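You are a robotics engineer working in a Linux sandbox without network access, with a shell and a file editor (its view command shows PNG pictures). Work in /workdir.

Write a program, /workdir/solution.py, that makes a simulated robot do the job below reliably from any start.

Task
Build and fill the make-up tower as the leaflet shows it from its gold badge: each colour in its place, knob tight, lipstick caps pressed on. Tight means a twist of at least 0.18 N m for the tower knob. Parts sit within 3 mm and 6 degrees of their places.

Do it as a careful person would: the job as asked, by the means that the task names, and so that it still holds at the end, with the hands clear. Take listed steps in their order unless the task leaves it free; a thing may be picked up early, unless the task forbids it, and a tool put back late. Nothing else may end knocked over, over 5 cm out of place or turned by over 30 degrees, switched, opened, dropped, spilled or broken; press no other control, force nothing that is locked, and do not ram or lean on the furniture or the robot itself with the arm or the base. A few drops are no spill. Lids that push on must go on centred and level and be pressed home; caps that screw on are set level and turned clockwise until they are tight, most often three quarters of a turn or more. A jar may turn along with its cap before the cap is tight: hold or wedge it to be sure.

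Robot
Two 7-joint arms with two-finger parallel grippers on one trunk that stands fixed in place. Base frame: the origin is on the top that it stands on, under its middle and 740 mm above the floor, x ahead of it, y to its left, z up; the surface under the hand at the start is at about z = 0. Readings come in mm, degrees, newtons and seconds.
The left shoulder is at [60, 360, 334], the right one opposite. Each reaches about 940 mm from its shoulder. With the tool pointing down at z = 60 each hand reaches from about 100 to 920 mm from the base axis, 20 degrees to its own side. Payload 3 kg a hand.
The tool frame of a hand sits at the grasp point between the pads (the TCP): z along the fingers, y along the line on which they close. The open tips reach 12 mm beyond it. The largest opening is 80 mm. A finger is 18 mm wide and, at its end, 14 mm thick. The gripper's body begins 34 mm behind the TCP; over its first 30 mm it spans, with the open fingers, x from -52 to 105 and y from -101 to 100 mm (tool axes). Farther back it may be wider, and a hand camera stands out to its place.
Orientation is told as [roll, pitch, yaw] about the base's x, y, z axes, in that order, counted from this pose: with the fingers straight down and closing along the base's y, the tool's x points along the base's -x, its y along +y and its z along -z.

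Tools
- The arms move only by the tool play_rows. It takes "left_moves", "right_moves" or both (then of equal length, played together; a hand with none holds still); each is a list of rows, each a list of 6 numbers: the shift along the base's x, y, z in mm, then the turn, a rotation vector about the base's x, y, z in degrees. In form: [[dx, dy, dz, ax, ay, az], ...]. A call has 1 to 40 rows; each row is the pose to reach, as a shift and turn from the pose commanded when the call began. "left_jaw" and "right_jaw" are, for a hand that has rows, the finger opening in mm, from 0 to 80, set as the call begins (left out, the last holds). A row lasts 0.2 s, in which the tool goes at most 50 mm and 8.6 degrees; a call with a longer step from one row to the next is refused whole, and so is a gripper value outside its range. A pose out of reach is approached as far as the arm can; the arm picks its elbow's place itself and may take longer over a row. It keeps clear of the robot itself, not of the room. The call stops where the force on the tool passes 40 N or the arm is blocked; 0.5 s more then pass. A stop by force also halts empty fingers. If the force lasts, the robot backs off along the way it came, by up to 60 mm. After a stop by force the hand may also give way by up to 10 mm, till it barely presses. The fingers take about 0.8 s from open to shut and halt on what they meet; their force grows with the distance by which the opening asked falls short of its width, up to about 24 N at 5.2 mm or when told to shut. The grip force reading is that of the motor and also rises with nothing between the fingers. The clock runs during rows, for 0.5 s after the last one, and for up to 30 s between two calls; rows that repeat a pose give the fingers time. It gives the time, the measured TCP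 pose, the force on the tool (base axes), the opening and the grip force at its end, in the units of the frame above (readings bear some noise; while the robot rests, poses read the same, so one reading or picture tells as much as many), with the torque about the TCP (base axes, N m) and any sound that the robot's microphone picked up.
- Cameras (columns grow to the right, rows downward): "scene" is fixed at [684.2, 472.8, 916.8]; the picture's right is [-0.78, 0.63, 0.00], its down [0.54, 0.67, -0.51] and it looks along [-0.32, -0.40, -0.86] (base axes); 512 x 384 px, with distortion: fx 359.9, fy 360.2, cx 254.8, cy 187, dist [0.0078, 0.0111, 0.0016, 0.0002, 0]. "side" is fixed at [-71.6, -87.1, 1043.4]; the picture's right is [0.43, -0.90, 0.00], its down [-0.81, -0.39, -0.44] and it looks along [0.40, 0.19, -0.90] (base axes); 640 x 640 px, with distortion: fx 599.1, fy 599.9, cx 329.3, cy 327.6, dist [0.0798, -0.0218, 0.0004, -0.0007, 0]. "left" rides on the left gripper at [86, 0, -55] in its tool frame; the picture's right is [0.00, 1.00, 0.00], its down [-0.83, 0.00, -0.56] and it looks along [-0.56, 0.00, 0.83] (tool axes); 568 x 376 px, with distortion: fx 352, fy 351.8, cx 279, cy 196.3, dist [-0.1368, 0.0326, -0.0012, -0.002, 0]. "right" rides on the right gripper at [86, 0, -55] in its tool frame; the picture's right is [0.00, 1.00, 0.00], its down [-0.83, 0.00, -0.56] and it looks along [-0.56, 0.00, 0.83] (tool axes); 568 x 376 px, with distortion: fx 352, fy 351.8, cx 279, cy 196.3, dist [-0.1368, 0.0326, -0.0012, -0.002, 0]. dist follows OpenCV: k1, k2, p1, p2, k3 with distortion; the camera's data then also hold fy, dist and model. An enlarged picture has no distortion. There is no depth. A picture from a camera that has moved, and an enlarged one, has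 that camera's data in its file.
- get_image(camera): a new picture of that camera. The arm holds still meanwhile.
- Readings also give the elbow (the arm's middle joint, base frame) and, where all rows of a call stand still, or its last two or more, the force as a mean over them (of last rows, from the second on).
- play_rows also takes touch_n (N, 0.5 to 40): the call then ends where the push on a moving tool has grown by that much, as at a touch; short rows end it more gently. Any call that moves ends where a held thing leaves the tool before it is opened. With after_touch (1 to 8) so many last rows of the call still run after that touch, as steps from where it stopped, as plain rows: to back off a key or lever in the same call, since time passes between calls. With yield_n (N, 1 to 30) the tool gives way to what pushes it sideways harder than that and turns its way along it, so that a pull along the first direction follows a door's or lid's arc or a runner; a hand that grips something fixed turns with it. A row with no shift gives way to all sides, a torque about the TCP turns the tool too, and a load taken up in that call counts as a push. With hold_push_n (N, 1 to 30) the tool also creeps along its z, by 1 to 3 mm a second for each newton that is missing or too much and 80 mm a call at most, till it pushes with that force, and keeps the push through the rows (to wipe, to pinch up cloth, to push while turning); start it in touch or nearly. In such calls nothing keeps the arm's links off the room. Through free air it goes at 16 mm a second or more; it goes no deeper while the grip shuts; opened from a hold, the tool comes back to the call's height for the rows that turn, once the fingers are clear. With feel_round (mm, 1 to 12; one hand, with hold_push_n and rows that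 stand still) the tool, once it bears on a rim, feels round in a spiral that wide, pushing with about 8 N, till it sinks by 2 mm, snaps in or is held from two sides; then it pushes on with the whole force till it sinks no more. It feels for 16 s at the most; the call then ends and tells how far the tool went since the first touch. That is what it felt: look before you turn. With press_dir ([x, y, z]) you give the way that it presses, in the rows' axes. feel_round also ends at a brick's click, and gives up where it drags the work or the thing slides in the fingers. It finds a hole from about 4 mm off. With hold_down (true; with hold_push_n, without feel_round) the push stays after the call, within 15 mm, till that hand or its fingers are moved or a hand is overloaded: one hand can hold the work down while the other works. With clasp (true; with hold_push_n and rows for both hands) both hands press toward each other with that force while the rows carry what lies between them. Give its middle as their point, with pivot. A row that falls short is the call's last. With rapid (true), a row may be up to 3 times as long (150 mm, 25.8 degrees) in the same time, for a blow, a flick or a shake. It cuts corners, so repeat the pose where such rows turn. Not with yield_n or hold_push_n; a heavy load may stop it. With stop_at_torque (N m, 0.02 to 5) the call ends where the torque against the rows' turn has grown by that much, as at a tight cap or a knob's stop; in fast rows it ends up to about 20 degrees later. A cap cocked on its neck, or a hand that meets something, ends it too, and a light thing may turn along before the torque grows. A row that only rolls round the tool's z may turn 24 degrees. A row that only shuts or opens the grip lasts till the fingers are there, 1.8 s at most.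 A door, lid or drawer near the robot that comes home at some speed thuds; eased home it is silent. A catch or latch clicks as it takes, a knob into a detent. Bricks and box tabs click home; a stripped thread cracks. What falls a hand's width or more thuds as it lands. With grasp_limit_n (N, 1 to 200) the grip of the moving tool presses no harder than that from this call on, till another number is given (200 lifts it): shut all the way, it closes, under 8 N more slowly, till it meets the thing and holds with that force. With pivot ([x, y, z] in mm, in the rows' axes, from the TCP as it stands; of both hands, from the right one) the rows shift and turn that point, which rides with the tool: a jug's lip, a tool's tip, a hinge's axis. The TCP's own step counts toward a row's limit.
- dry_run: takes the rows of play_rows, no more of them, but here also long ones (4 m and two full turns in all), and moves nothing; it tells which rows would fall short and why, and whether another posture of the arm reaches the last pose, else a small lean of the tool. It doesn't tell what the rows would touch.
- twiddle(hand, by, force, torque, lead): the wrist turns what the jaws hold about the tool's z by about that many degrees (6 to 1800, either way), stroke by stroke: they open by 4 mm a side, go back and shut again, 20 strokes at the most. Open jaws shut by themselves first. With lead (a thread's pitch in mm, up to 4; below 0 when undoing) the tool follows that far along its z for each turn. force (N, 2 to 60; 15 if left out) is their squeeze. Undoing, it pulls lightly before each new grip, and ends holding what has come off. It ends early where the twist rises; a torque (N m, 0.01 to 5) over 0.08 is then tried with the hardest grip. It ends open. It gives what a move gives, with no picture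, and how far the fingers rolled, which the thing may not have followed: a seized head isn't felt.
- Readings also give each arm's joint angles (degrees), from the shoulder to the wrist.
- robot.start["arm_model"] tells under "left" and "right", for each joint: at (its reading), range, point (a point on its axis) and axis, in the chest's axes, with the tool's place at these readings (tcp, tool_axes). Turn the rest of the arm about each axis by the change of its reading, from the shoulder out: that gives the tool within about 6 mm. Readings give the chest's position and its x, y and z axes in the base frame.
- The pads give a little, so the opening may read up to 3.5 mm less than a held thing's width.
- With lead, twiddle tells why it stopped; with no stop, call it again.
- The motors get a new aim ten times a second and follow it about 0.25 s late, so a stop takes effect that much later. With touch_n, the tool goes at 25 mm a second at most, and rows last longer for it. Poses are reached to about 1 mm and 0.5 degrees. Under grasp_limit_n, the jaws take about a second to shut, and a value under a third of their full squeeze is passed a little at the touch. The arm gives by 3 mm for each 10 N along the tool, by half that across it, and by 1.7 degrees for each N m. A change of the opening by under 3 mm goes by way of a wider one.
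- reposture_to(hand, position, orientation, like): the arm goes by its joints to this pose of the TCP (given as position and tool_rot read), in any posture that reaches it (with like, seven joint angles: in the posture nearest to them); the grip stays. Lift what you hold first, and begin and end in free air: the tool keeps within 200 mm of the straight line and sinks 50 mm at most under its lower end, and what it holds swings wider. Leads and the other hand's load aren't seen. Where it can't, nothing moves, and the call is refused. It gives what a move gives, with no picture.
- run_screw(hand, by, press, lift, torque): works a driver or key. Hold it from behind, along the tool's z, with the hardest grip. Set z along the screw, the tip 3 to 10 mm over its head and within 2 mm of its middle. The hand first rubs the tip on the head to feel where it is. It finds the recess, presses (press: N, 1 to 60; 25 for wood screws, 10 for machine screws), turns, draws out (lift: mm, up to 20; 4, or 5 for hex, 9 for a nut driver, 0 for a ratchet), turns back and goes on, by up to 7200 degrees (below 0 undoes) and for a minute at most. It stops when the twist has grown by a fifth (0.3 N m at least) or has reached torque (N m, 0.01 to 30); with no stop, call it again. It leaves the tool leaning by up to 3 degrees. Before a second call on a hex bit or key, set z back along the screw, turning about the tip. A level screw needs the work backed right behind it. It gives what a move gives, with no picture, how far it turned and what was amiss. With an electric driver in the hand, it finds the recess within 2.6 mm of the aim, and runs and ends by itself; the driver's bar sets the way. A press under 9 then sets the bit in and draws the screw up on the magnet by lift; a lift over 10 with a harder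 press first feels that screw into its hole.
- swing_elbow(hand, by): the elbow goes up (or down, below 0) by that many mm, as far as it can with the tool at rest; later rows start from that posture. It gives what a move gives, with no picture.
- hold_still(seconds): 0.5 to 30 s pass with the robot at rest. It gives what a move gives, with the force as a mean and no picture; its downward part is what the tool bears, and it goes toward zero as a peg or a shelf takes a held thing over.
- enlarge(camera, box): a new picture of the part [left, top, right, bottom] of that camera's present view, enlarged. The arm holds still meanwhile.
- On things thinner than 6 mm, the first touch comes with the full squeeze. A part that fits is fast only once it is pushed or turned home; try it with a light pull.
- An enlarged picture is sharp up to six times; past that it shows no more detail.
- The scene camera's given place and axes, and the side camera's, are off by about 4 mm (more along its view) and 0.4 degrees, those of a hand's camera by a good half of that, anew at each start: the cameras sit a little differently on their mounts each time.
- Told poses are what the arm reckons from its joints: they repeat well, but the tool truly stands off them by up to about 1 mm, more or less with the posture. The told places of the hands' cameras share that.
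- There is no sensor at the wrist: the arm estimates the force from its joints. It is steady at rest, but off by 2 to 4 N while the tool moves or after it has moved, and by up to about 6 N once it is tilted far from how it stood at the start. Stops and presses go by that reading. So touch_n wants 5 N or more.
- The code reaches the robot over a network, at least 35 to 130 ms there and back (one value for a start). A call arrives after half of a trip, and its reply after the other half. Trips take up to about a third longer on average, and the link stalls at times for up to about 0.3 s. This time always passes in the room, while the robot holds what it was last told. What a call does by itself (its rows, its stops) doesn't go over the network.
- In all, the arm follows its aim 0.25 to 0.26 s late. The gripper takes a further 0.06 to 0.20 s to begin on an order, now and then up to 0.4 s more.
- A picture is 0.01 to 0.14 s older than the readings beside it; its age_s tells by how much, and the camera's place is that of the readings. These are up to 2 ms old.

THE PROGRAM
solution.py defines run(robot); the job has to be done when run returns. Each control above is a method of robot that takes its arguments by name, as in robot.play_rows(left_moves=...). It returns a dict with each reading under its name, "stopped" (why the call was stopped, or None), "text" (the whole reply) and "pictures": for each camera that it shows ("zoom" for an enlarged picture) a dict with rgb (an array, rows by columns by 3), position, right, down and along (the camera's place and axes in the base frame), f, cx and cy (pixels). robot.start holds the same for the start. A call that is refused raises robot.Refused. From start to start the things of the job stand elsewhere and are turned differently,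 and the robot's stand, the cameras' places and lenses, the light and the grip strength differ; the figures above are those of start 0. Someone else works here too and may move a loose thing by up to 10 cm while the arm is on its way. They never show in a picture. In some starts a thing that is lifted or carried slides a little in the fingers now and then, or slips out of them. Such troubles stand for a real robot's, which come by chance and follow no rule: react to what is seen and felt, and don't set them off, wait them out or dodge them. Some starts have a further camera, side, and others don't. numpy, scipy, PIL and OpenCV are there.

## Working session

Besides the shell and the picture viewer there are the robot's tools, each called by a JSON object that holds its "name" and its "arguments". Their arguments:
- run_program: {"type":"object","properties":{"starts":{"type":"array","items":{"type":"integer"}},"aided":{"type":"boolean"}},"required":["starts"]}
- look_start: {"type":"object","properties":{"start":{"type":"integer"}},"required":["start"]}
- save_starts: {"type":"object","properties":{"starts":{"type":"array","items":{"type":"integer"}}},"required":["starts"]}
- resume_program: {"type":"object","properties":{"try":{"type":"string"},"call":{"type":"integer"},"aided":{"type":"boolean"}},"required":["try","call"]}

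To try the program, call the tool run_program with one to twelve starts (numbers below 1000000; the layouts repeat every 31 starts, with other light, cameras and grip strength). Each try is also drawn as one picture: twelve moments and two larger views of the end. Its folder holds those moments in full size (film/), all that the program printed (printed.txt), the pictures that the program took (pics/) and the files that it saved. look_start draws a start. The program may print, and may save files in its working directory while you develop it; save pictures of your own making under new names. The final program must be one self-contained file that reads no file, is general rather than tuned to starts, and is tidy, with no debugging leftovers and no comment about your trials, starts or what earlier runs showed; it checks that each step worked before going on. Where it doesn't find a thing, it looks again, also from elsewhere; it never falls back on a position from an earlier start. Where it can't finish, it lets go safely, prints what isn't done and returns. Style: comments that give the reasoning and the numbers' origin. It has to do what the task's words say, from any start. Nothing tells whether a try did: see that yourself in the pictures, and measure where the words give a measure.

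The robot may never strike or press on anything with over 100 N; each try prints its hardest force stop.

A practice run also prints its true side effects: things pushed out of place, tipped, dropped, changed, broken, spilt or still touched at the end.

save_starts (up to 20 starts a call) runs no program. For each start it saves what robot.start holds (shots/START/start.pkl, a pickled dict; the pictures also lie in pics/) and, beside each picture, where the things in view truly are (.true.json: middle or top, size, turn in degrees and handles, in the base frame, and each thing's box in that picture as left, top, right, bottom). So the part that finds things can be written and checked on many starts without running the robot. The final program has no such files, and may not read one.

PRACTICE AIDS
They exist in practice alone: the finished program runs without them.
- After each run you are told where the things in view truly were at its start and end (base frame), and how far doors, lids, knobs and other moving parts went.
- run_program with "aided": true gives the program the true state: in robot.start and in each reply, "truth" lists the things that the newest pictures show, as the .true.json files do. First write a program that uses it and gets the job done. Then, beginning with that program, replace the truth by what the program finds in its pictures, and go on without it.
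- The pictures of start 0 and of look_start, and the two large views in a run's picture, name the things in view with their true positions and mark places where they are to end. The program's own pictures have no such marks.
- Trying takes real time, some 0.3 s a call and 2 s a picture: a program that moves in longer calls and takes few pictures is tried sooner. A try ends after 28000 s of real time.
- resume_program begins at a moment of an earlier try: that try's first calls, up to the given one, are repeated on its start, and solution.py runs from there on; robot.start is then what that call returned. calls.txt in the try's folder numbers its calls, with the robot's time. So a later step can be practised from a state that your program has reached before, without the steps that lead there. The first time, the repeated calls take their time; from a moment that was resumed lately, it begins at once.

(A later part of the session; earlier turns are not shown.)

View /workdir/shots/13/pics/000_scene.png

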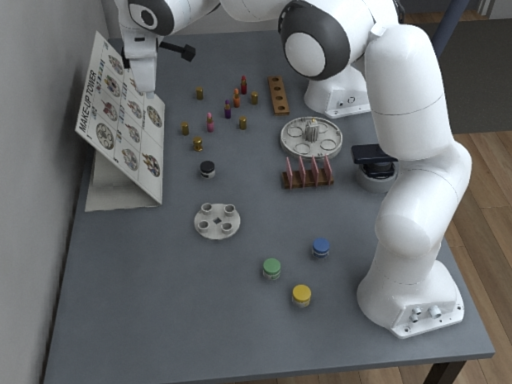

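```bash
cd /workdir; ls; wc -l src/*.py; ls dev; cat src/a_base.py src/b_parts.py
```

```text
dev
pics
runs
shots
solution.py
src
start0
  172 src/a_base.py
   33 src/b_parts.py
  397 src/c_vision.py
  133 src/d_arm.py
  159 src/e_rig.py
  300 src/f_scene.py
  419 src/g_job.py
 1613 total
__pycache__
blind.py
build.py
calls.py
col.py
common.py
dev
dims.py
f_job_old.py
g1.pkl
g2.pkl
g_job_v1.py
harness.py
k0.py
k1.py
layouts.pkl
lib0.py
m.png
m2.png
m2.py
m3.py
m4.py
m5.py
meas.py
mk.py
mklay.py
mkstate.py
mock.py
mont.py
ov.py
rep.py
room.py
runs
see.py
state.pkl
survey0.py
t1.py
t10.py
t11.py
t12.py
t13.py
t14.py
t15.py
t16.py
t17.py
t18.py
t19.py
t2.py
t20.py
t21.py
t3.py
t4.py
t5.py
t6.py
t7.py
t8.py
t9.py
tr.py
x1.py
x2.py
x3.py
x4.py
xc.py
"""Builds and fills the make-up tower with two arms and their hand cameras."""
import itertools
from collections import namedtuple
from contextlib import suppress
from copy import copy

import cv2
import numpy as np
from scipy.spatial.transform import Rotation

HANDS = ("left", "right")


class Trouble(Exception):
    """A step did not work out; whoever catches it tries again or gives up."""


class OutOfReach(Trouble):
    """A way was turned down before the arm moved."""


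class Lost(Trouble):
    """A thing is no longer where it was."""

    def __init__(self, thing):
        super().__init__(f"the {NAMES.get(thing.kind, thing.kind)} isn't where it was")
        self.thing = thing


# ---------------------------------------------------------------- poses and solids
# Poses are 4 x 4 matrices. Lengths are in mm, angles in degrees.

def shift(x=0.0, y=0.0, z=0.0):
    pose = np.eye(4)
    pose[:3, 3] = x, y, z
    return pose


def turn(x=0.0, y=0.0, z=0.0):
    """The turn by this rotation vector."""
    pose = np.eye(4)
    pose[:3, :3] = Rotation.from_rotvec([x, y, z], degrees=True).as_matrix()
    return pose


def inverse(pose):
    return np.linalg.inv(pose)


def carried(pose, points):
    """The points, given in the pose's frame, in the outer frame."""
    return np.asarray(points, float) @ pose[:3, :3].T + pose[:3, 3]


def difference(start, goal):
    """Shift and rotation vector from start to goal, in the outer axes."""
    spin = Rotation.from_matrix(goal[:3, :3] @ start[:3, :3].T)
    return np.r_[goal[:3, 3] - start[:3, 3], spin.as_rotvec(degrees=True)]


def nudged(pose, change):
    """The counterpart of difference: the pose after that shift and turn."""
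    moved = turn(*change[3:]) @ pose
    moved[:3, 3] = pose[:3, 3] + change[:3]
    return moved


def heading(pose):
    return np.degrees(np.arctan2(pose[1, 0], pose[0, 0]))


def slant(pose):
    """The angle between the pose's z and the vertical."""
    return np.degrees(np.arccos(np.clip(pose[2, 2], -1, 1)))


def apart(a, b):
    """The level distance between two poses."""
    return np.linalg.norm(a[:2, 3] - b[:2, 3])


def unit(vectors):
    return vectors / (np.linalg.norm(vectors, axis=-1, keepdims=True) + 1e-12)


# A box, or a cylinder along its z. A cylinder may have a bore and a rounded upper edge.
Solid = namedtuple("Solid", "pose half paint round bore fillet", defaults=(False, 0.0, 0.0))


def cylinder(radius, low, high, paint=None, x=0.0, y=0.0, bore=0.0, fillet=0.0):
    half = np.array([radius, radius, (high - low) / 2])
    return Solid(shift(x, y, (low + high) / 2), half, paint, True, bore, fillet)


def box(xs, ys, zs, paint=None):
    spans = np.array([xs, ys, zs], float)
    return Solid(shift(*spans.mean(1)), np.abs(spans[:, 1] - spans[:, 0]) / 2, paint)


def placed(pose, solids):
    return [solid._replace(pose=pose @ solid.pose) for solid in solids]


def fourfold(solids):
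    return [solid for k in range(4) for solid in placed(turn(z=90 * k), solids)]


def distance(points, solid):
    """From each point to the solid's surface, below zero inside it."""
    local = (points - solid.pose[:3, 3]) @ solid.pose[:3, :3]
    if solid.round:
        radius = np.hypot(local[..., 0], local[..., 1])
        wall = np.maximum(radius - solid.half[0], solid.bore - radius if solid.bore else -np.inf)
        out = np.stack([wall, np.abs(local[..., 2]) - solid.half[2]], -1)
    else:
        out = np.abs(local) - solid.half
    return np.linalg.norm(np.maximum(out, 0), axis=-1) + np.minimum(out.max(-1), 0)


def clearance(centres, radii, solids, enough=40.0):
    """The least gap between balls (the last but one axis) and solids, up to `enough`."""
    gap = np.full(centres.shape[:-2], enough)
    each = centres.reshape(-1, *centres.shape[-2:])
    low, high = each.min(0) - radii[:, None] - enough, each.max(0) + radii[:, None] + enough
    for solid in solids:
        extent = np.abs(solid.pose[:3, :3]) @ solid.half
        middle = solid.pose[:3, 3]
        near = ((middle + extent > low) & (middle - extent < high)).all(1)
        if near.any():
            gap = np.minimum(gap, (distance(centres[..., near, :], solid) - radii[near]).min(-1))
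    return gap


def round_span(start, rays, radius):
    """Where rays enter and leave an endless cylinder about the z axis."""
    square = rays[:, 0] ** 2 + rays[:, 1] ** 2 + 1e-12
    middle = -(rays[:, :2] @ start[:2]) / square
    half = middle ** 2 - (start[:2] @ start[:2] - radius ** 2) / square
    half = np.where(half > 0, np.sqrt(np.abs(half)), -np.inf)
    return middle - half, middle + half


def cast(origin, rays, solids):
    """For each ray, the number of the first solid that it meets (or -1) and the normal there."""
    depth, which = np.full(len(rays), np.inf), np.full(len(rays), -1)
    normals = np.tile([0.0, 0.0, 1.0], (len(rays), 1))
    for number, solid in enumerate(solids):
        towards = solid.pose[:3, 3] - origin
        along = rays @ towards
        near = np.flatnonzero(towards @ towards - along * np.abs(along) < solid.half @ solid.half)
        if not len(near):
            continue
        start, local = -towards @ solid.pose[:3, :3], rays[near] @ solid.pose[:3, :3] + 1e-12
        enter = (-np.sign(local) * solid.half - start) / local
        leave = (np.sign(local) * solid.half - start) / local
        if solid.round:
            enter[:, 1] = -np.inf
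            enter[:, 0], leave[:, 0] = round_span(start, local, solid.half[0])
        face, first, last = enter.argmax(1), enter.max(1), leave.min(1)
        normal = -np.eye(3)[face] * np.sign(local)
        if solid.round:
            inside = np.zeros(len(near), bool)
            if solid.bore:
                opens, closes = round_span(start, local, solid.bore)
                inside = (opens < first) & (first < closes)
                first = np.where(inside, closes, first)
            outward = unit((start + np.clip(first, 0, 1e4)[:, None] * local) * [1, 1, 0])
            normal = np.where(inside[:, None], -outward, np.where(face[:, None] == 0, outward, normal))
        hit = (0 < first) & (first < last) & (first < depth[near])
        depth[near[hit]], which[near[hit]] = first[hit], number
        normals[near[hit]] = normal[hit] @ solid.pose[:3, :3].T
    return which, normals, depth


# ---------------------------------------------------------------- the things
# Sizes are measured in close pictures. Each thing's frame lies at the middle of its foot.

POTS = ("black", "yellow", "green", "blue")
LIPSTICKS = ("purple", "pink", "orange", "red")
NAMES = {**{colour: colour + " pot" for colour in POTS}, **{colour: colour + " lipstick" for colour in LIPSTICKS}}
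FLOOR, DECK = 14.0, 70.0  # the heights on which the fins and pots, and the tray, come to rest
RING, SOCKET, FIN_MIDDLE = 53.2, 40.1, 48.0  # distances from the tower's axis

JAR = [cylinder(15, 0, 3), cylinder(18.8, 3, 23, "white")]  # a pot without its lid; the foot is rounded
SHAPES = {
    "base": [cylinder(83, 0, FLOOR, "white"), cylinder(87, 1.4, 24.2, "white", bore=83),
             box((-13, 13), (-13, 13), (FLOOR, DECK), "white"), box((-8, 8), (-8, 8), (DECK, 74.6), "white"),
             cylinder(3, 74.6, 90, "gold"),
             *fourfold([cylinder(23, FLOOR, 19, "white", RING / 2 ** 0.5, RING / 2 ** 0.5, bore=20.3),
                        *[box((13, 19), (1.75 * side, 4.75 * side), (FLOOR, 66), "white") for side in (-1, 1)],
                        *[box((76, 83), (1.75 * side, 4.75 * side), (FLOOR, 26), "white") for side in (-1, 1)]])],
    "fin": [box((-34, 34), (-1.5, 1.5), (0, 55), "fin")],
    "tray": [cylinder(57.1, 0.8, 5.6, "white", bore=11.9),
             *fourfold([box((8.35, 12), (-12, 12), (0.8, 5.6), "white"),
                        cylinder(13.9, 5.6, 22, "white", SOCKET, bore=11.3)])],
    "knob": [cylinder(12.5, 0, 3.5, "gold"), cylinder(8, 3.5, 18, "gold"), cylinder(13, 18, 36, "gold", fillet=2.5)],
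    "cap": [cylinder(10.3, 0, 37, "gold", fillet=0.5)],
    **{colour: [*JAR, cylinder(19.6, 23, 33, colour, fillet=1.5)] for colour in POTS},
    **{colour: [cylinder(10, 0, 34, colour), cylinder(7.5, 34, 52, "gold"), cylinder(6, 52, 62, colour, fillet=4)]
       for colour in LIPSTICKS},
    "black": [*JAR, cylinder(19.6, 23, 32.9, "black", fillet=1.5), cylinder(19.6, 32.9, 33, "shine", fillet=1.5)],
    "leaflet": placed(turn(y=-60), [box((0, 300), (-215, 215), (-6, 6))]),
    "fin rack": [box((-20, 20), (-60, 60), (0, 15), "dark wood")],
    "wooden rack": [box((-95, 95), (-22, 22), (0, 15), "wood")],
}
```

```bash
cd /workdir; cat src/d_arm.py
```

```text
# ---------------------------------------------------------------- the arms

DOWN = np.diag([-1.0, 1.0, -1.0, 1.0])  # the tool's axes at roll, pitch and yaw zero
CAMERA = shift(86, 0, -55) @ turn(y=-34.18) @ turn(z=90)  # the hand camera in the tool frame, as told
PAD = 3.5  # the pads run from 5 behind the TCP to 12 beyond it; this is their middle

# The post between the arms with its foot and bracket, measured in pictures.
POST = [cylinder(50, 0, 50), cylinder(44, 50, 88), box((-125, 72), (-26, 26), (88, 104)),
        cylinder(27, 104, 118, None, -98), cylinder(16, 104, 1200)]


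def tool_pose(position, yaw, lean=0.0):
    """Fingers down; a lean above zero lifts the camera's side of the hand."""
    return shift(*position) @ turn(z=yaw) @ turn(y=lean) @ DOWN


def beads(start, end, count, radius):
    return np.c_[np.linspace(start, end, count), np.full(count, radius)]


def hand_balls(opening):
    """Balls (x, y, z, radius) in the tool frame that fill the gripper.

    A finger is 14 thick at its pad and flares to 26 at 21 behind the TCP.
    """
    balls = [beads((x, -89, -46), (x, 89, -46), 15, 12) for x in (-8, 8)]
    balls += [beads((0, -72, -72), (0, 72, -72), 7, 30), beads((0, -72, -122), (0, 72, -122), 2, 22),
              beads((-39, 0, -57), (-39, 0, -76), 2, 16), beads((88, 0, -64), (88, 0, -64), 1, 22),
              beads((40, 0, -86), (60, 0, -78), 2, 10), beads((0, 0, -128), (0, 0, -215), 3, 47)]
    for side, x in itertools.product((-1, 1), (-7, 0, 7)):
        tip, knuckle = side * (opening / 2 + 12), side * (opening / 2 + 24)
        balls += [beads((x, tip, 10), (1.1 * x, knuckle, -21), 6, 2),
                  beads((x, side * (opening / 2 + 2), 10), (1.1 * x, knuckle, -30), 2, 2)]
    return np.vstack(balls)


class Arm:
    """The kinematics and bulk of one arm, from the model that the robot tells."""

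    def __init__(self, model, chest):
        self.at = np.array(model["at"], float)
        self.low, self.high = np.array(model["range"], float).T
        self.points = carried(chest, model["point"])
        self.axes = unit(np.array(model["axis"]) @ chest[:3, :3].T)
        self.tool_at = shift(*carried(chest, model["tcp"]))
        axes = chest[:3, :3] @ np.array(model["tool_axes"]).T
        self.tool_at[:3, :3] = Rotation.from_matrix(axes).as_matrix()
        self.shoulder = shoulder = self.points[0]
        upper, elbow, wrist = self.points[2:5]
        forearm = wrist + self.axes[4] * ((elbow - wrist) @ self.axes[4])
        # The links are tubes of some 115 across; the joints' housings stand out along their axes.
        links = {1: [beads(shoulder - 72 * self.axes[1], shoulder + 72 * self.axes[1], 3, 58)],
                 2: [beads(shoulder, upper, 6, 60)[1:]],
                 3: [beads(elbow - 55 * self.axes[3], elbow + 55 * self.axes[3], 3, 58)],
                 4: [beads(forearm, wrist, 7, 56)[:-1]],
                 5: [beads(wrist - 75 * self.axes[5], wrist + 10 * self.axes[5], 3, 52)]}
        self.link_of = np.concatenate([[k] * len(b) for k, rows in links.items() for b in rows])
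        self.link_balls = np.vstack([b for rows in links.values() for b in rows])
        x, y = shoulder[:2]
        self.foot = [cylinder(74, 0, 25, None, x, y), cylinder(64, 25, 140, None, x, y),
                     cylinder(57, 140, 390, None, x, y),
                     box((x - 155, x), (y - 95, y + 95), (0, 25)), box((x - 130, x), (y - 65, y + 65), (25, 110))]

    def links(self, joints):
        """For rows of joint angles, how each link has moved from the model's posture."""
        angles = np.radians(joints - self.at)
        step = np.tile(np.eye(4), (len(joints), 1, 1))
        moves = [step.copy()]
        for axis, point, angle in zip(self.axes, self.points, angles.T):
            step[:, :3, :3] = Rotation.from_rotvec(angle[:, None] * axis).as_matrix()
            step[:, :3, 3] = point - step[:, :3, :3] @ point
            moves.append(moves[-1] @ step)
        return np.stack(moves, 1)

    def tool(self, joints):
        return self.links(joints)[:, 7] @ self.tool_at

    def balls(self, joints, in_hand):
        """Centres and radii of the links' balls, followed by those given in the tool frame."""
        links = self.links(joints)
        moves = links[:, self.link_of]
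        on_arm = np.einsum("nbij,bj->nbi", moves[..., :3, :3], self.link_balls[:, :3]) + moves[..., :3, 3]
        tool = links[:, 7] @ self.tool_at
        on_tool = in_hand[:, :3] @ tool[:, :3, :3].transpose(0, 2, 1) + tool[:, None, :3, 3]
        return np.concatenate([on_arm, on_tool], 1), np.r_[self.link_balls[:, 3], in_hand[:, 3]]

    def slack(self, joints):
        """How far the joints are from their nearest end."""
        return np.minimum(joints - self.low, self.high - joints).min(-1)

    def solve(self, poses, joints, rounds=40, wrap=True):
        """Joint angles for the poses by damped least squares from these, and which are reached."""
        joints = np.array(joints, float)
        low, high = self.low + 1.5, self.high - 1.5
        middle = (low[6] + high[6]) / 2
        low[6], high[6] = -np.inf, np.inf  # the last joint is wrapped into its range afterwards
        for k in range(rounds + 1):
            links = self.links(joints)
            tool = links[:, 7] @ self.tool_at
            spin = Rotation.from_matrix(poses[:, :3, :3] @ tool[:, :3, :3].transpose(0, 2, 1))
            error = np.c_[(poses[:, :3, 3] - tool[:, :3, 3]) / 300, spin.as_rotvec()]
            if k == rounds:
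                break
            axes = np.einsum("nkij,kj->nki", links[:, :7, :3, :3], self.axes)
            points = np.einsum("nkij,kj->nki", links[:, :7, :3, :3], self.points) + links[:, :7, :3, 3]
            slopes = np.concatenate([np.cross(axes, tool[:, None, :3, 3] - points) / 300, axes], 2)
            # The spare freedom keeps the elbow up and eases joints out of the last 15 degrees of their range.
            wish = np.radians(np.maximum(low + 15 - joints, 0) - np.maximum(joints - high + 15, 0))
            wish[:, 2] -= np.radians(joints[:, 2]) / 2
            wish *= 0.3 * (k < rounds - 4)
            # A joint that is pressed against its end leaves the work to the others.
            pull = np.einsum("nki,ni->nk", slopes, error)
            slopes[((joints <= low) & (pull < 0)) | ((joints >= high) & (pull > 0))] = 0
            rest = error - np.einsum("nki,nk->ni", slopes, wish)
            square = slopes.transpose(0, 2, 1) @ slopes + 1e-3 * np.eye(6)
            step = wish + (slopes @ np.linalg.solve(square, rest[..., None]))[..., 0]
            step *= np.minimum(1, 0.4 / (np.abs(step).max(1, keepdims=True) + 1e-9))
            joints = np.clip(joints + np.degrees(step), low, high)
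        if wrap:
            joints[:, 6] = (joints[:, 6] - middle + 180) % 360 - 180 + middle
        return joints, (np.linalg.norm(error, axis=1) < 1 / 300) & (self.slack(joints) > 1)

    def seeds(self, poses):
        """Starting angles: elbow up, and swung round to face each pose."""
        towards = poses[:, :3, 3] - 150 * poses[:, :3, 2] - self.shoulder
        joints = np.tile([0.0, 10, 0, 130, 0, 50, 0], (len(poses), 1))
        joints[:, 0] += np.degrees(np.arctan2(towards[:, 1], towards[:, 0])) * self.axes[0, 2]
        # The last joint starts so that the hand is already turned the right way round.
        reached = self.tool(joints)
        spin = Rotation.from_matrix(reached[:, :3, :3].transpose(0, 2, 1) @ poses[:, :3, :3]).as_quat()
        joints[:, 6] += np.degrees(2 * np.arctan2(spin[:, 2], spin[:, 3])) * (self.axes[6] @ self.tool_at[:3, 2])
        return joints
```

```bash
cd /workdir; cat src/g_job.py
```

```text
# ---------------------------------------------------------------- building the tower

# The leaflet's steps in their order. Angles count anticlockwise from the badge, as seen from above.
Seat = namedtuple("Seat", "kind anchor offset")
THREAD = 4.0  # so far over the tray the knob rests on its stud before it is turned
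STEPS = [*[Seat("fin", "base", turn(z=angle) @ shift(FIN_MIDDLE, 0, FLOOR)) for angle in (0, 90, 180, 270)],
         *[Seat(colour, "base", turn(z=angle) @ shift(RING, 0, FLOOR))
           for colour, angle in zip(POTS, (45, 225, 135, 315))],
         Seat("tray", "base", shift(z=DECK)), Seat("knob", "tray", shift(z=6 + THREAD)),
         *[Seat(colour, "tray", turn(z=angle) @ shift(SOCKET, 0, 6))
           for colour, angle in zip(LIPSTICKS, (90, 180, 270, 0))],
         *[Seat("cap", "tray", turn(z=angle) @ shift(SOCKET, 0, 6 + 34)) for angle in (90, 180, 270, 0)]]


def grip(height, lean, x=0.0, yaw=0.0):
    """The tool pose that has the middle of the pads at this height of a thing."""
    return tool_pose((x, 0, height), yaw, lean) @ shift(z=-PAD)


def lying_grips(height):
    """Slanted along a lying thing, so that it can be turned upright, and shallow, to keep off the table."""
    return [grip(height, lean, 3.5 * np.sign(lean)) for lean in (45, 53, 60, 66, -45, -53, -60)]


LEANS = (0, 15, -15, 30, -30, 45, -45, 60)
# The grips on a thing when it stands and when it lies, its width between the pads, the number of turns
# that leave it the same, how far over its seat it first meets the tower, and below which height it is
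# past every rim. A part that has slid down in the fingers stops that much higher.
Handling = namedtuple("Handling", "standing lying width turns entry inside")
HANDLING = {
    "fin": Handling([grip(40, lean) for lean in LEANS], [], 3, 2, 54, 9),
    # Held by a socket and sticking out sideways, the tray leaves half of the camera's view free.
    "tray": Handling([grip(16 + 0.1 * abs(lean), lean, SOCKET, yaw) for lean in LEANS for yaw in (90, 270)],
                     [], 27.8, 4, 20, 2),
    "knob": Handling([grip(27, lean) for lean in LEANS], lying_grips(27), 26, 24, 10, 2.5),
    "cap": Handling([grip(23, lean) for lean in LEANS], lying_grips(25), 20.6, 24, 30, 14),
    **{colour: Handling([grip(29, lean) for lean in (*LEANS, 22, -22)], lying_grips(27), 39.2, 24, 5, 2)
       for colour in POTS},
    **{colour: Handling([grip(27, lean) for lean in LEANS], lying_grips(26), 20, 24, 16, 12) for colour in LIPSTICKS},
}
POST_GRIPS = [grip(60, lean, 0, yaw) for lean in (0, 15, -15, 30) for yaw in (45, 135, 225, 315)]  # between the fins
POST_WIDTH = 36.8  # over its corners

# One way to be at a thing: `place` is the turn of the thing that the grip counts from, `way` the way out.
Visit = namedtuple("Visit", "cost hand grip way opening place")
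Plan = namedtuple("Plan", "cost thing start end")
UP = np.array([0.0, 0.0, 1.0])
TOUCH = 7.0  # N; the force reading wanders by up to 4 N while the arm moves
SLIDE = 13.0  # a thing that slides further than this is out of the pads
TIGHT = 0.18  # N m


class Job(Scene):

    # ------------------------------------------------------------ choosing grips

    def visits(self, hand, thing, pose, grips, picking):
        """For each grip, the best way to be at the thing, which has this pose, or None."""
        handling = HANDLING[thing.kind]
        places = np.array([turn(z=360 * k / handling.turns) for k in range(handling.turns)])
        tools = (pose @ places)[None] @ np.reshape(grips, (-1, 1, 4, 4))
        best = [None] * len(grips)
        for margin, slanted in ((14, False), (14, True), (8, False), (8, True)) if picking else ((4, False),):
            wanted = [k for k, visit in enumerate(best) if visit is None or visit.cost > 3]
            flat = tools[wanted].reshape(-1, 4, 4)
            ways = -flat[:, :3, 2] if slanted else np.tile(UP, (len(flat), 1))
            # From straight above, a steeply leaning hand would have the thing behind its own fingers.
            sensible = ways[:, 2] < 0.99 if slanted else flat[:, 2, 0] < 0.6 + (not picking)
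            sensible &= (ways[:, 2] > 0.45) & (flat[:, 2, 2] < -0.2) & (np.abs(flat[:, 2, 1]) < 0.1)
            if not sensible.any():
                continue
            costs = np.full(len(flat), np.inf)
            costs[sensible] = self.costs(hand, flat[sensible], ways[sensible], handling.width + margin, thing)
            costs += 0.3 * slanted + picking * (14 - margin) / 6
            costs += Rotation.from_matrix(flat[:, :3, :3] @ DOWN[:3, :3]).magnitude() / 9
            for row, k in enumerate(wanted):
                n = row * len(places) + costs.reshape(-1, len(places))[row].argmin()
                if costs[n] < (best[k].cost if best[k] else np.inf):
                    best[k] = Visit(costs[n], hand, grips[k], ways[n], handling.width + margin, places[n % len(places)])
        return best

    def visit_with_load(self, hand, pose):
        return self.visits(hand, hand.load, pose, [inverse(hand.held)], False)[0]

    def plan(self, things, seat):
        """The best way to take one of the things to the seat; its end is None if the grip has to change."""
        plans, handling, reached = [], HANDLING[things[0].kind], False
        for hand in self.hands:
            for grips, lying in ((handling.standing, False), (handling.lying, True)):
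                posed = [thing for thing in things if (slant(thing.pose) > 45) == lying]
                ends = self.visits(hand, things[0], seat, grips, False) if posed or not lying else []
                reached |= any(ends)
                for thing in posed:
                    for start, end in zip(self.visits(hand, thing, thing.pose, grips, True), ends):
                        # A fin can't be stood on the table on the way.
                        if start and (end or thing.kind != "fin" and self.spot(hand, thing, start.grip)):
                            cost = start.cost + min(end.cost if end else np.inf, 12) + slant(start.grip @ DOWN) / 15
                            plans.append(Plan(cost, thing, start, end))
        return min(plans, key=lambda plan: plan.cost) if plans and reached else None

    def spot(self, hand, thing, held_by):
        """A free place that both hands reach, to stand a thing on, and the visit there; None if there is none."""
        if thing.kind == "fin":
            poses = [slot for slot in self.slots if all(apart(slot, fin.pose) > 9 for fin in self.all("fin") if fin.on)]
        else:
            spots = np.array([(x, y, 10) for x in range(250, 560, 20) for y in range(-400, 401, 20)], float)
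            room = clearance(spots[:, None], np.zeros(1), self.others(thing), 130)
            order = np.argsort(np.hypot(spots[:, 0] - 400, spots[:, 1]) / 8 - room)
            poses = [shift(*spot[:2]) for spot in spots[order[:24:4]]]
        visits = ((pose, self.visits(hand, thing, pose, [held_by], False)[0]) for pose in poses)
        return next((found for found in visits if found[1]), None)

    # ------------------------------------------------------------ taking, holding and letting go

    def fetch(self, seat):
        """Picks up a thing for the seat, and tells with which hand."""
        anchor, = self.all(seat.anchor)
        if not (things := [thing for thing in self.all(seat.kind) if thing.root() is not self.base]):
            self.look_for(seat.kind)
            return self.fetch(seat)
        plan = self.plan(things, anchor.pose @ seat.offset)
        if not plan and anchor is self.base:
            self.move_tower(lambda: self.plan(things, anchor.pose @ seat.offset))
            plan = self.plan(things, anchor.pose @ seat.offset)
        if not plan:
            raise Trouble(f"no grip was found for the {NAMES.get(seat.kind, seat.kind)}")
        _, thing, start, end = plan
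        note("plan", seat.kind, start.hand.name, thing.pose, slant(start.grip @ DOWN), start.cost, end and end.cost, start.opening, start.way)
        if end:
            tool = anchor.pose @ seat.offset @ end.place @ end.grip
            self.way_to(end.hand, shift(z=HOVER) @ tool, [tool])
        hand, racked = start.hand, thing.on
        self.grasp(thing, start, HANDLING[thing.kind].width)
        if racked:
            self.slots.append(thing.pose)
        # The pads have put it in their middle.
        held = inverse(hand.aim) @ thing.pose @ start.place
        held[1, 3] -= (held @ start.grip)[1, 3]
        hand.load, hand.held, thing.on = thing, held, None
        hand.line(shift(*HOVER * start.way) @ hand.aim, step=20)
        return hand

    def grasp(self, thing, visit, width):
        """Comes down to the thing with two more looks at it, and shuts the fingers on it."""
        hand = visit.hand

        def tool(height=0.0):
            return shift(*height * visit.way) @ thing.pose @ visit.place @ visit.grip

        # A fin shows little edge-on, so the first look at it is from beside.
        self.go(hand, tool(HOVER) @ shift(y=35 * (thing.kind == "fin")), [tool(HOVER / 2), tool()])
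        pictures = [hand.look()]
        self.confirm(thing, pictures, 12)
        hand.line(tool(52), jaw=visit.opening)
        pictures.append(hand.look())
        self.confirm(thing, pictures, 2)
        touched = hand.line(tool(), step=5, touch_n=TOUCH + 1)
        if not touched:
            hand.jaws(0, grasp_limit_n=200)
        note("grasp", touched, hand.width, difference(tool(), hand.pose), hand.force)
        # The pads give, so that the opening reads up to 3.5 less than the width.
        if touched or not max(EMPTY, width - 3.5) < hand.width < width + 1.5:
            hand.jaws(visit.opening)
            hand.line(tool(HOVER), step=15)
            raise Lost(thing)

    def release(self, hand, opening):
        thing, hand.load = hand.load, None
        hand.jaws(opening)
        hand.line(shift(z=HOVER) @ hand.aim, step=15)
        return thing

    def set_aside(self, hand):
        """Stands the load on the table, or a fin in its rack, to take it anew."""
        if not (found := self.spot(hand, hand.load, inverse(hand.held))):
            raise Trouble("there is no place to put it down")
        pose, visit = found[0] @ found[1].place, found[1]
        self.go(hand, shift(z=HOVER) @ pose @ visit.grip, [pose @ visit.grip])
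        hand.line(shift(z=30) @ pose @ visit.grip)
        hand.line(shift(z=-3) @ pose @ visit.grip, step=3, touch_n=TOUCH)
        note("aside", difference(pose @ visit.grip, hand.pose))
        thing = self.release(hand, visit.opening + 8)
        thing.pose, thing.on = pose, self.all("fin rack")[0] if thing.kind == "fin" else None

    def move_tower(self, serves):
        """Turns the tower by its post, and brings it nearer to the middle, so that `serves` finds a plan."""
        base, start = self.base, self.base.pose
        parts = [thing for thing in self.things if thing.root() is base]
        # It is lifted only just off the table, so its rim has to keep 25 from all things on the way.
        ways = start[:3, 3] + 10 * UP + disc(160, 10)[:, None] * np.linspace(0, 1, 9)[:, None]
        room = clearance(ways[:, :, None], np.zeros(1), self.others(*parts), 112)
        spots = ways[room.min(1) >= room[0, 0] - 1, -1, :2]
        spot = spots[(np.linalg.norm(spots - (380, 0), axis=1).clip(60) + np.linalg.norm(spots - start[:2, 3], axis=1) / 3).argmin()]
        options, tools = [], start @ np.array(POST_GRIPS)
        for angle in (0, 45, -45, 90, -90, 135, -135):
            path = [nudged(start, share * np.r_[spot - start[:2, 3], 0, 0, 0, angle]) for share in np.linspace(0, 1, 5)]
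            costs = np.zeros((2, len(tools)))
            for pose in path:
                self.move(base, pose)
                costs += [self.costs(hand, pose @ np.array(POST_GRIPS), np.tile(UP, (len(tools), 1)), 44, base)
                          for hand in self.hands]
            plan = np.isfinite(costs).any() and serves()
            self.move(base, start)
            for (h, k), cost in np.ndenumerate(costs):
                arm, poses = self.hands[h].arm, np.array(path) @ POST_GRIPS[k]
                if plan and cost < np.inf and np.abs(np.diff(arm.solve(poses, arm.seeds(poses))[0][:, 6])).max() < 90:
                    cost = cost / len(path) + plan.cost + abs(angle) / 60 + slant(POST_GRIPS[k] @ DOWN) / 15
                    options.append((cost, self.hands[h], POST_GRIPS[k], path))
        if not options:
            raise Trouble("the tower can't be turned so that the next place is in reach")
        cost, hand, held_by, path = min(options, key=lambda option: option[0])
        note("TOWER", hand.name, cost, start, path[-1], slant(held_by @ DOWN))
        self.way_to(hand, shift(z=HOVER) @ start @ held_by, [pose @ held_by for pose in path])
        self.grasp(base, Visit(cost, hand, held_by, UP, 46, np.eye(4)), POST_WIDTH)
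        stopped = hand.line(*[shift(z=8) @ pose @ held_by for pose in (base.pose, *path[1:])], step=15)
        self.move(base, shift(z=-8) @ hand.aim @ inverse(held_by))
        hand.line(shift(z=-1) @ base.pose @ held_by, step=2, touch_n=TOUCH + 3)
        self.release(hand, 46)
        note("moved", stopped, base.pose)
        self.confirm(base, [hand.look()], 12)

    # ------------------------------------------------------------ fitting

    def insert(self, hand, anchor, offset, visit):
        """Lowers the load into its seat, and tells whether it got there."""
        kind, handling = hand.load.kind, HANDLING[hand.load.kind]

        def tool(height, out=0.0):
            return anchor.pose @ offset @ shift(out, 0, height) @ visit.place @ inverse(hand.held)

        def height():
            return hand.pose[2, 3] - tool(0)[2, 3]

        # A fin has 1 mm to spare at each end. It passes the post's top a little outward, and then leans
        # on the post to pass the rim, which it meets 12 over its seat.
        stages = [(57, 2.5), (34, 2.5), (31, -1), (8, -0.7)] if kind == "fin" else [(handling.entry + 3, 0)]
        self.go(hand, tool(handling.entry + 50), [tool(0)])
        pictures = [hand.look()]
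        self.confirm(anchor, pictures, 12)
        hand.line(tool(handling.entry + 22, stages[0][1]))
        pictures.append(hand.look())
        self.confirm(anchor, pictures, 2)
        touched = hand.line(*[tool(*stage) for stage in stages], tool(-2.5), step=3, touch_n=TOUCH)
        note("down", bool(touched), difference(tool(0), hand.pose), hand.force, hand.heard)
        for _ in range(0 if kind == "fin" else 3):
            if height() < handling.inside:
                break
            felt = hand.play([hand.aim] * 5, hold_push_n=9, feel_round=3, press_dir=[0, 0, -1]) or ""
            note("FELT", felt[:50], difference(tool(0), hand.pose), hand.force, hand.heard)
            if "two sides" in felt and height() < SLIDE:
                return True
        if height() < handling.inside:
            return True
        hand.line(shift(z=handling.entry + 25) @ hand.aim, step=8)
        return False

    def press_cap(self, hand):
        """A cap snaps on at about 5 N."""
        before = hand.pose
        hand.play([hand.aim] * 6, hold_push_n=14, press_dir=[0, 0, -1])
        note("pressed", difference(before, hand.pose), hand.force, hand.heard)

    def sits(self, thing, pictures):
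        """Whether one of the pictures shows the thing in its seat."""
        for picture in pictures:
            if thing.kind != "tray":
                self.confirm(thing.on, [picture], 12)
            pose, score = self.locate(thing, [picture], 2, 3)
            if score > 0.6 * SOUGHT[thing.kind].least and apart(pose, thing.pose) < 3:
                return True
        return False

    def install(self, seat):
        """Fills the seat, unless an earlier attempt did, and looks whether the part is in it."""
        anchor, = self.all(seat.anchor)
        thing = next((thing for thing in self.all(seat.kind)
                      if thing.on is anchor and apart(thing.pose, anchor.pose @ seat.offset) < 5), None)
        pictures = []
        if not thing:
            hand = next((hand for hand in self.hands if hand.load), None) or self.fetch(seat)
            for _ in range(2):
                visit = self.visit_with_load(hand, anchor.pose @ seat.offset)
                if visit and self.insert(hand, anchor, seat.offset, visit):
                    break
            else:
                note("ASIDE")
                self.set_aside(hand)
                return False
            if seat.kind == "cap":
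                self.press_cap(hand)
            thing = self.release(hand, visit.opening)
            thing.pose, thing.on = anchor.pose @ seat.offset, anchor
            pictures = [hand.look()]
        if not self.sits(thing, itertools.chain(pictures, itertools.islice(self.views_round(thing.pose, 260), 3))):
            raise Lost(thing)
        return True

    # ------------------------------------------------------------ tightening the knob

    def stroke(self, knob):
        """The hand, and the yaws from and to which it can turn the knob clockwise in one grip."""
        yaws, best = np.arange(360, -361, -15), (0, None, 0, 0)
        tools = np.array([shift(*knob.pose[:3, 3]) @ grip(26, 0, 0, yaw) for yaw in yaws])
        for hand in self.hands:
            free = self.costs(hand, tools, np.tile(UP, (len(tools), 1)), 38, knob) < 6
            rolls = hand.arm.solve(tools, hand.arm.seeds(tools))[0][:, 6]
            first = 0
            for k, yaw in enumerate(yaws):
                if not free[k] or not free[k - 1] or abs(rolls[k] - rolls[k - 1]) > 90:
                    first = k
                elif best[0] < yaws[first] - yaw <= 270:
                    best = yaws[first] - yaw, hand, yaws[first], yaw
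        if best[0] < 75:
            raise Trouble("no hand can turn the knob")
        return best[1:]

    def tighten(self, knob):
        """Turns the knob stroke by stroke, till it bears one and a half times the twist that is asked for.

        The table alone holds the tower against no more than about that twist, so the hand presses down
        while it turns: by 3.5 mm, which is 12 N. A 20 N grip slips at some 0.4 N m and spares the thread.
        """
        hand, first, last = self.stroke(knob)
        note("stroke", hand.name, first, last)

        def tool(yaw, height=0.0):  # the hand follows the thread's pitch of 0.7
            return shift(*knob.pose[:3, 3] + UP * (height + (yaw - first) / 500)) @ grip(26, 0, 0, yaw)

        def roll(start, end, step, height=0.0):
            return [tool(yaw, height) for yaw in np.linspace(start, end, int(abs(end - start) / step) + 2)]

        self.go(hand, tool(first, 60), roll(first, last, 8))
        pictures = [hand.look()]
        self.confirm(knob.on, pictures, 12)
        hand.line(tool(first, 30), jaw=38)
        self.confirm(knob.on, pictures + [hand.look()], 2)
        missed = hand.line(tool(first), step=5, touch_n=TOUCH + 1)
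        twist, end = 0.0, last + 15  # the last 15 degrees are kept for the final twist
        for _ in range(0, 9 * 360, first - end):  # it takes a little over six turns
            if not missed:
                hand.jaws(0, grasp_limit_n=20)
            if missed or not 22.5 < hand.width < 27.5:
                self.release(hand, 38)
                raise Lost(knob)
            hand.play([tool(first, -3.5)])
            note("pressing", hand.force)
            stopped = hand.play(roll(first, end, 12, -3.5), stop_at_torque=1.5 * TIGHT)
            yaw = end + (heading(hand.aim @ DOWN) - end + 20) % 360 - 20
            note("turned", first - yaw, stopped and stopped[:60], hand.force, hand.torque, hand.heard)
            if stopped:
                hand.play(roll(yaw, yaw - 15, 2, -3.5))
                yaw -= 15
                # The torque reading has an offset, which shows once the fingers are open.
                twist = hand.steady_torque()[2]
            hand.play([tool(yaw)], 38)
            if stopped:
                twist -= hand.steady_torque()[2]
                note("twist", twist, hand.heard)
                if twist > 1.5 * TIGHT:
                    break
            hand.play(roll(yaw, first, 22))
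        hand.line(shift(z=45) @ hand.aim, step=15)
        picture = hand.look()
        self.confirm(knob.on, [picture], 12)
        knob.pose = knob.on.pose @ shift(z=6)
        seen = fit([picture], knob.shape, shift(z=THREAD / 2) @ knob.pose, self.others(knob), (0.1, 0.1, 3, 0, 0, 0))[0]
        note("knob height", difference(knob.pose, seen))
        if twist <= 1.5 * TIGHT:
            raise Trouble("the knob doesn't get tight")
        return True

    # ------------------------------------------------------------ the whole job

    def persist(self, step, *arguments):
        """Repeats a step till it has worked. A refused way costs no motion, so it counts for little."""
        patience, lost, reason = 7.0, None, "it doesn't go in"
        while patience > 0:
            try:
                if lost:
                    lost, thing = None, lost
                    self.find_again(thing)
                if step(*arguments):
                    return
                patience -= 1
            except Trouble as trouble:
                note("TROUBLE", repr(trouble))
                patience -= 0.2 if isinstance(trouble, OutOfReach) else 1
                lost, reason = getattr(trouble, "thing", None), str(trouble)
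        raise Trouble(reason)

    def build(self, steps):
        """Works through the steps, and takes each off the list when it is done."""
        if not self.base:
            self.survey()
        while steps:
            self.persist(self.install, steps[0])
            if steps[0].kind == "knob":
                self.persist(self.tighten, *self.all("knob"))
            steps.pop(0)
            note("DONE", len(STEPS) - len(steps))

    def withdraw(self):
        for hand in self.hands:
            if hand.load:
                self.set_aside(hand)
            self.park(hand)


def run(robot):
    job, steps = Job(robot), list(STEPS)
    try:
        job.build(steps)
    except Trouble as trouble:
        print(f"Stopped: {trouble}. Not done:", ", ".join(NAMES.get(seat.kind, seat.kind) for seat in steps))
    else:
        print("The tower is built and filled.")
    job.withdraw()
```

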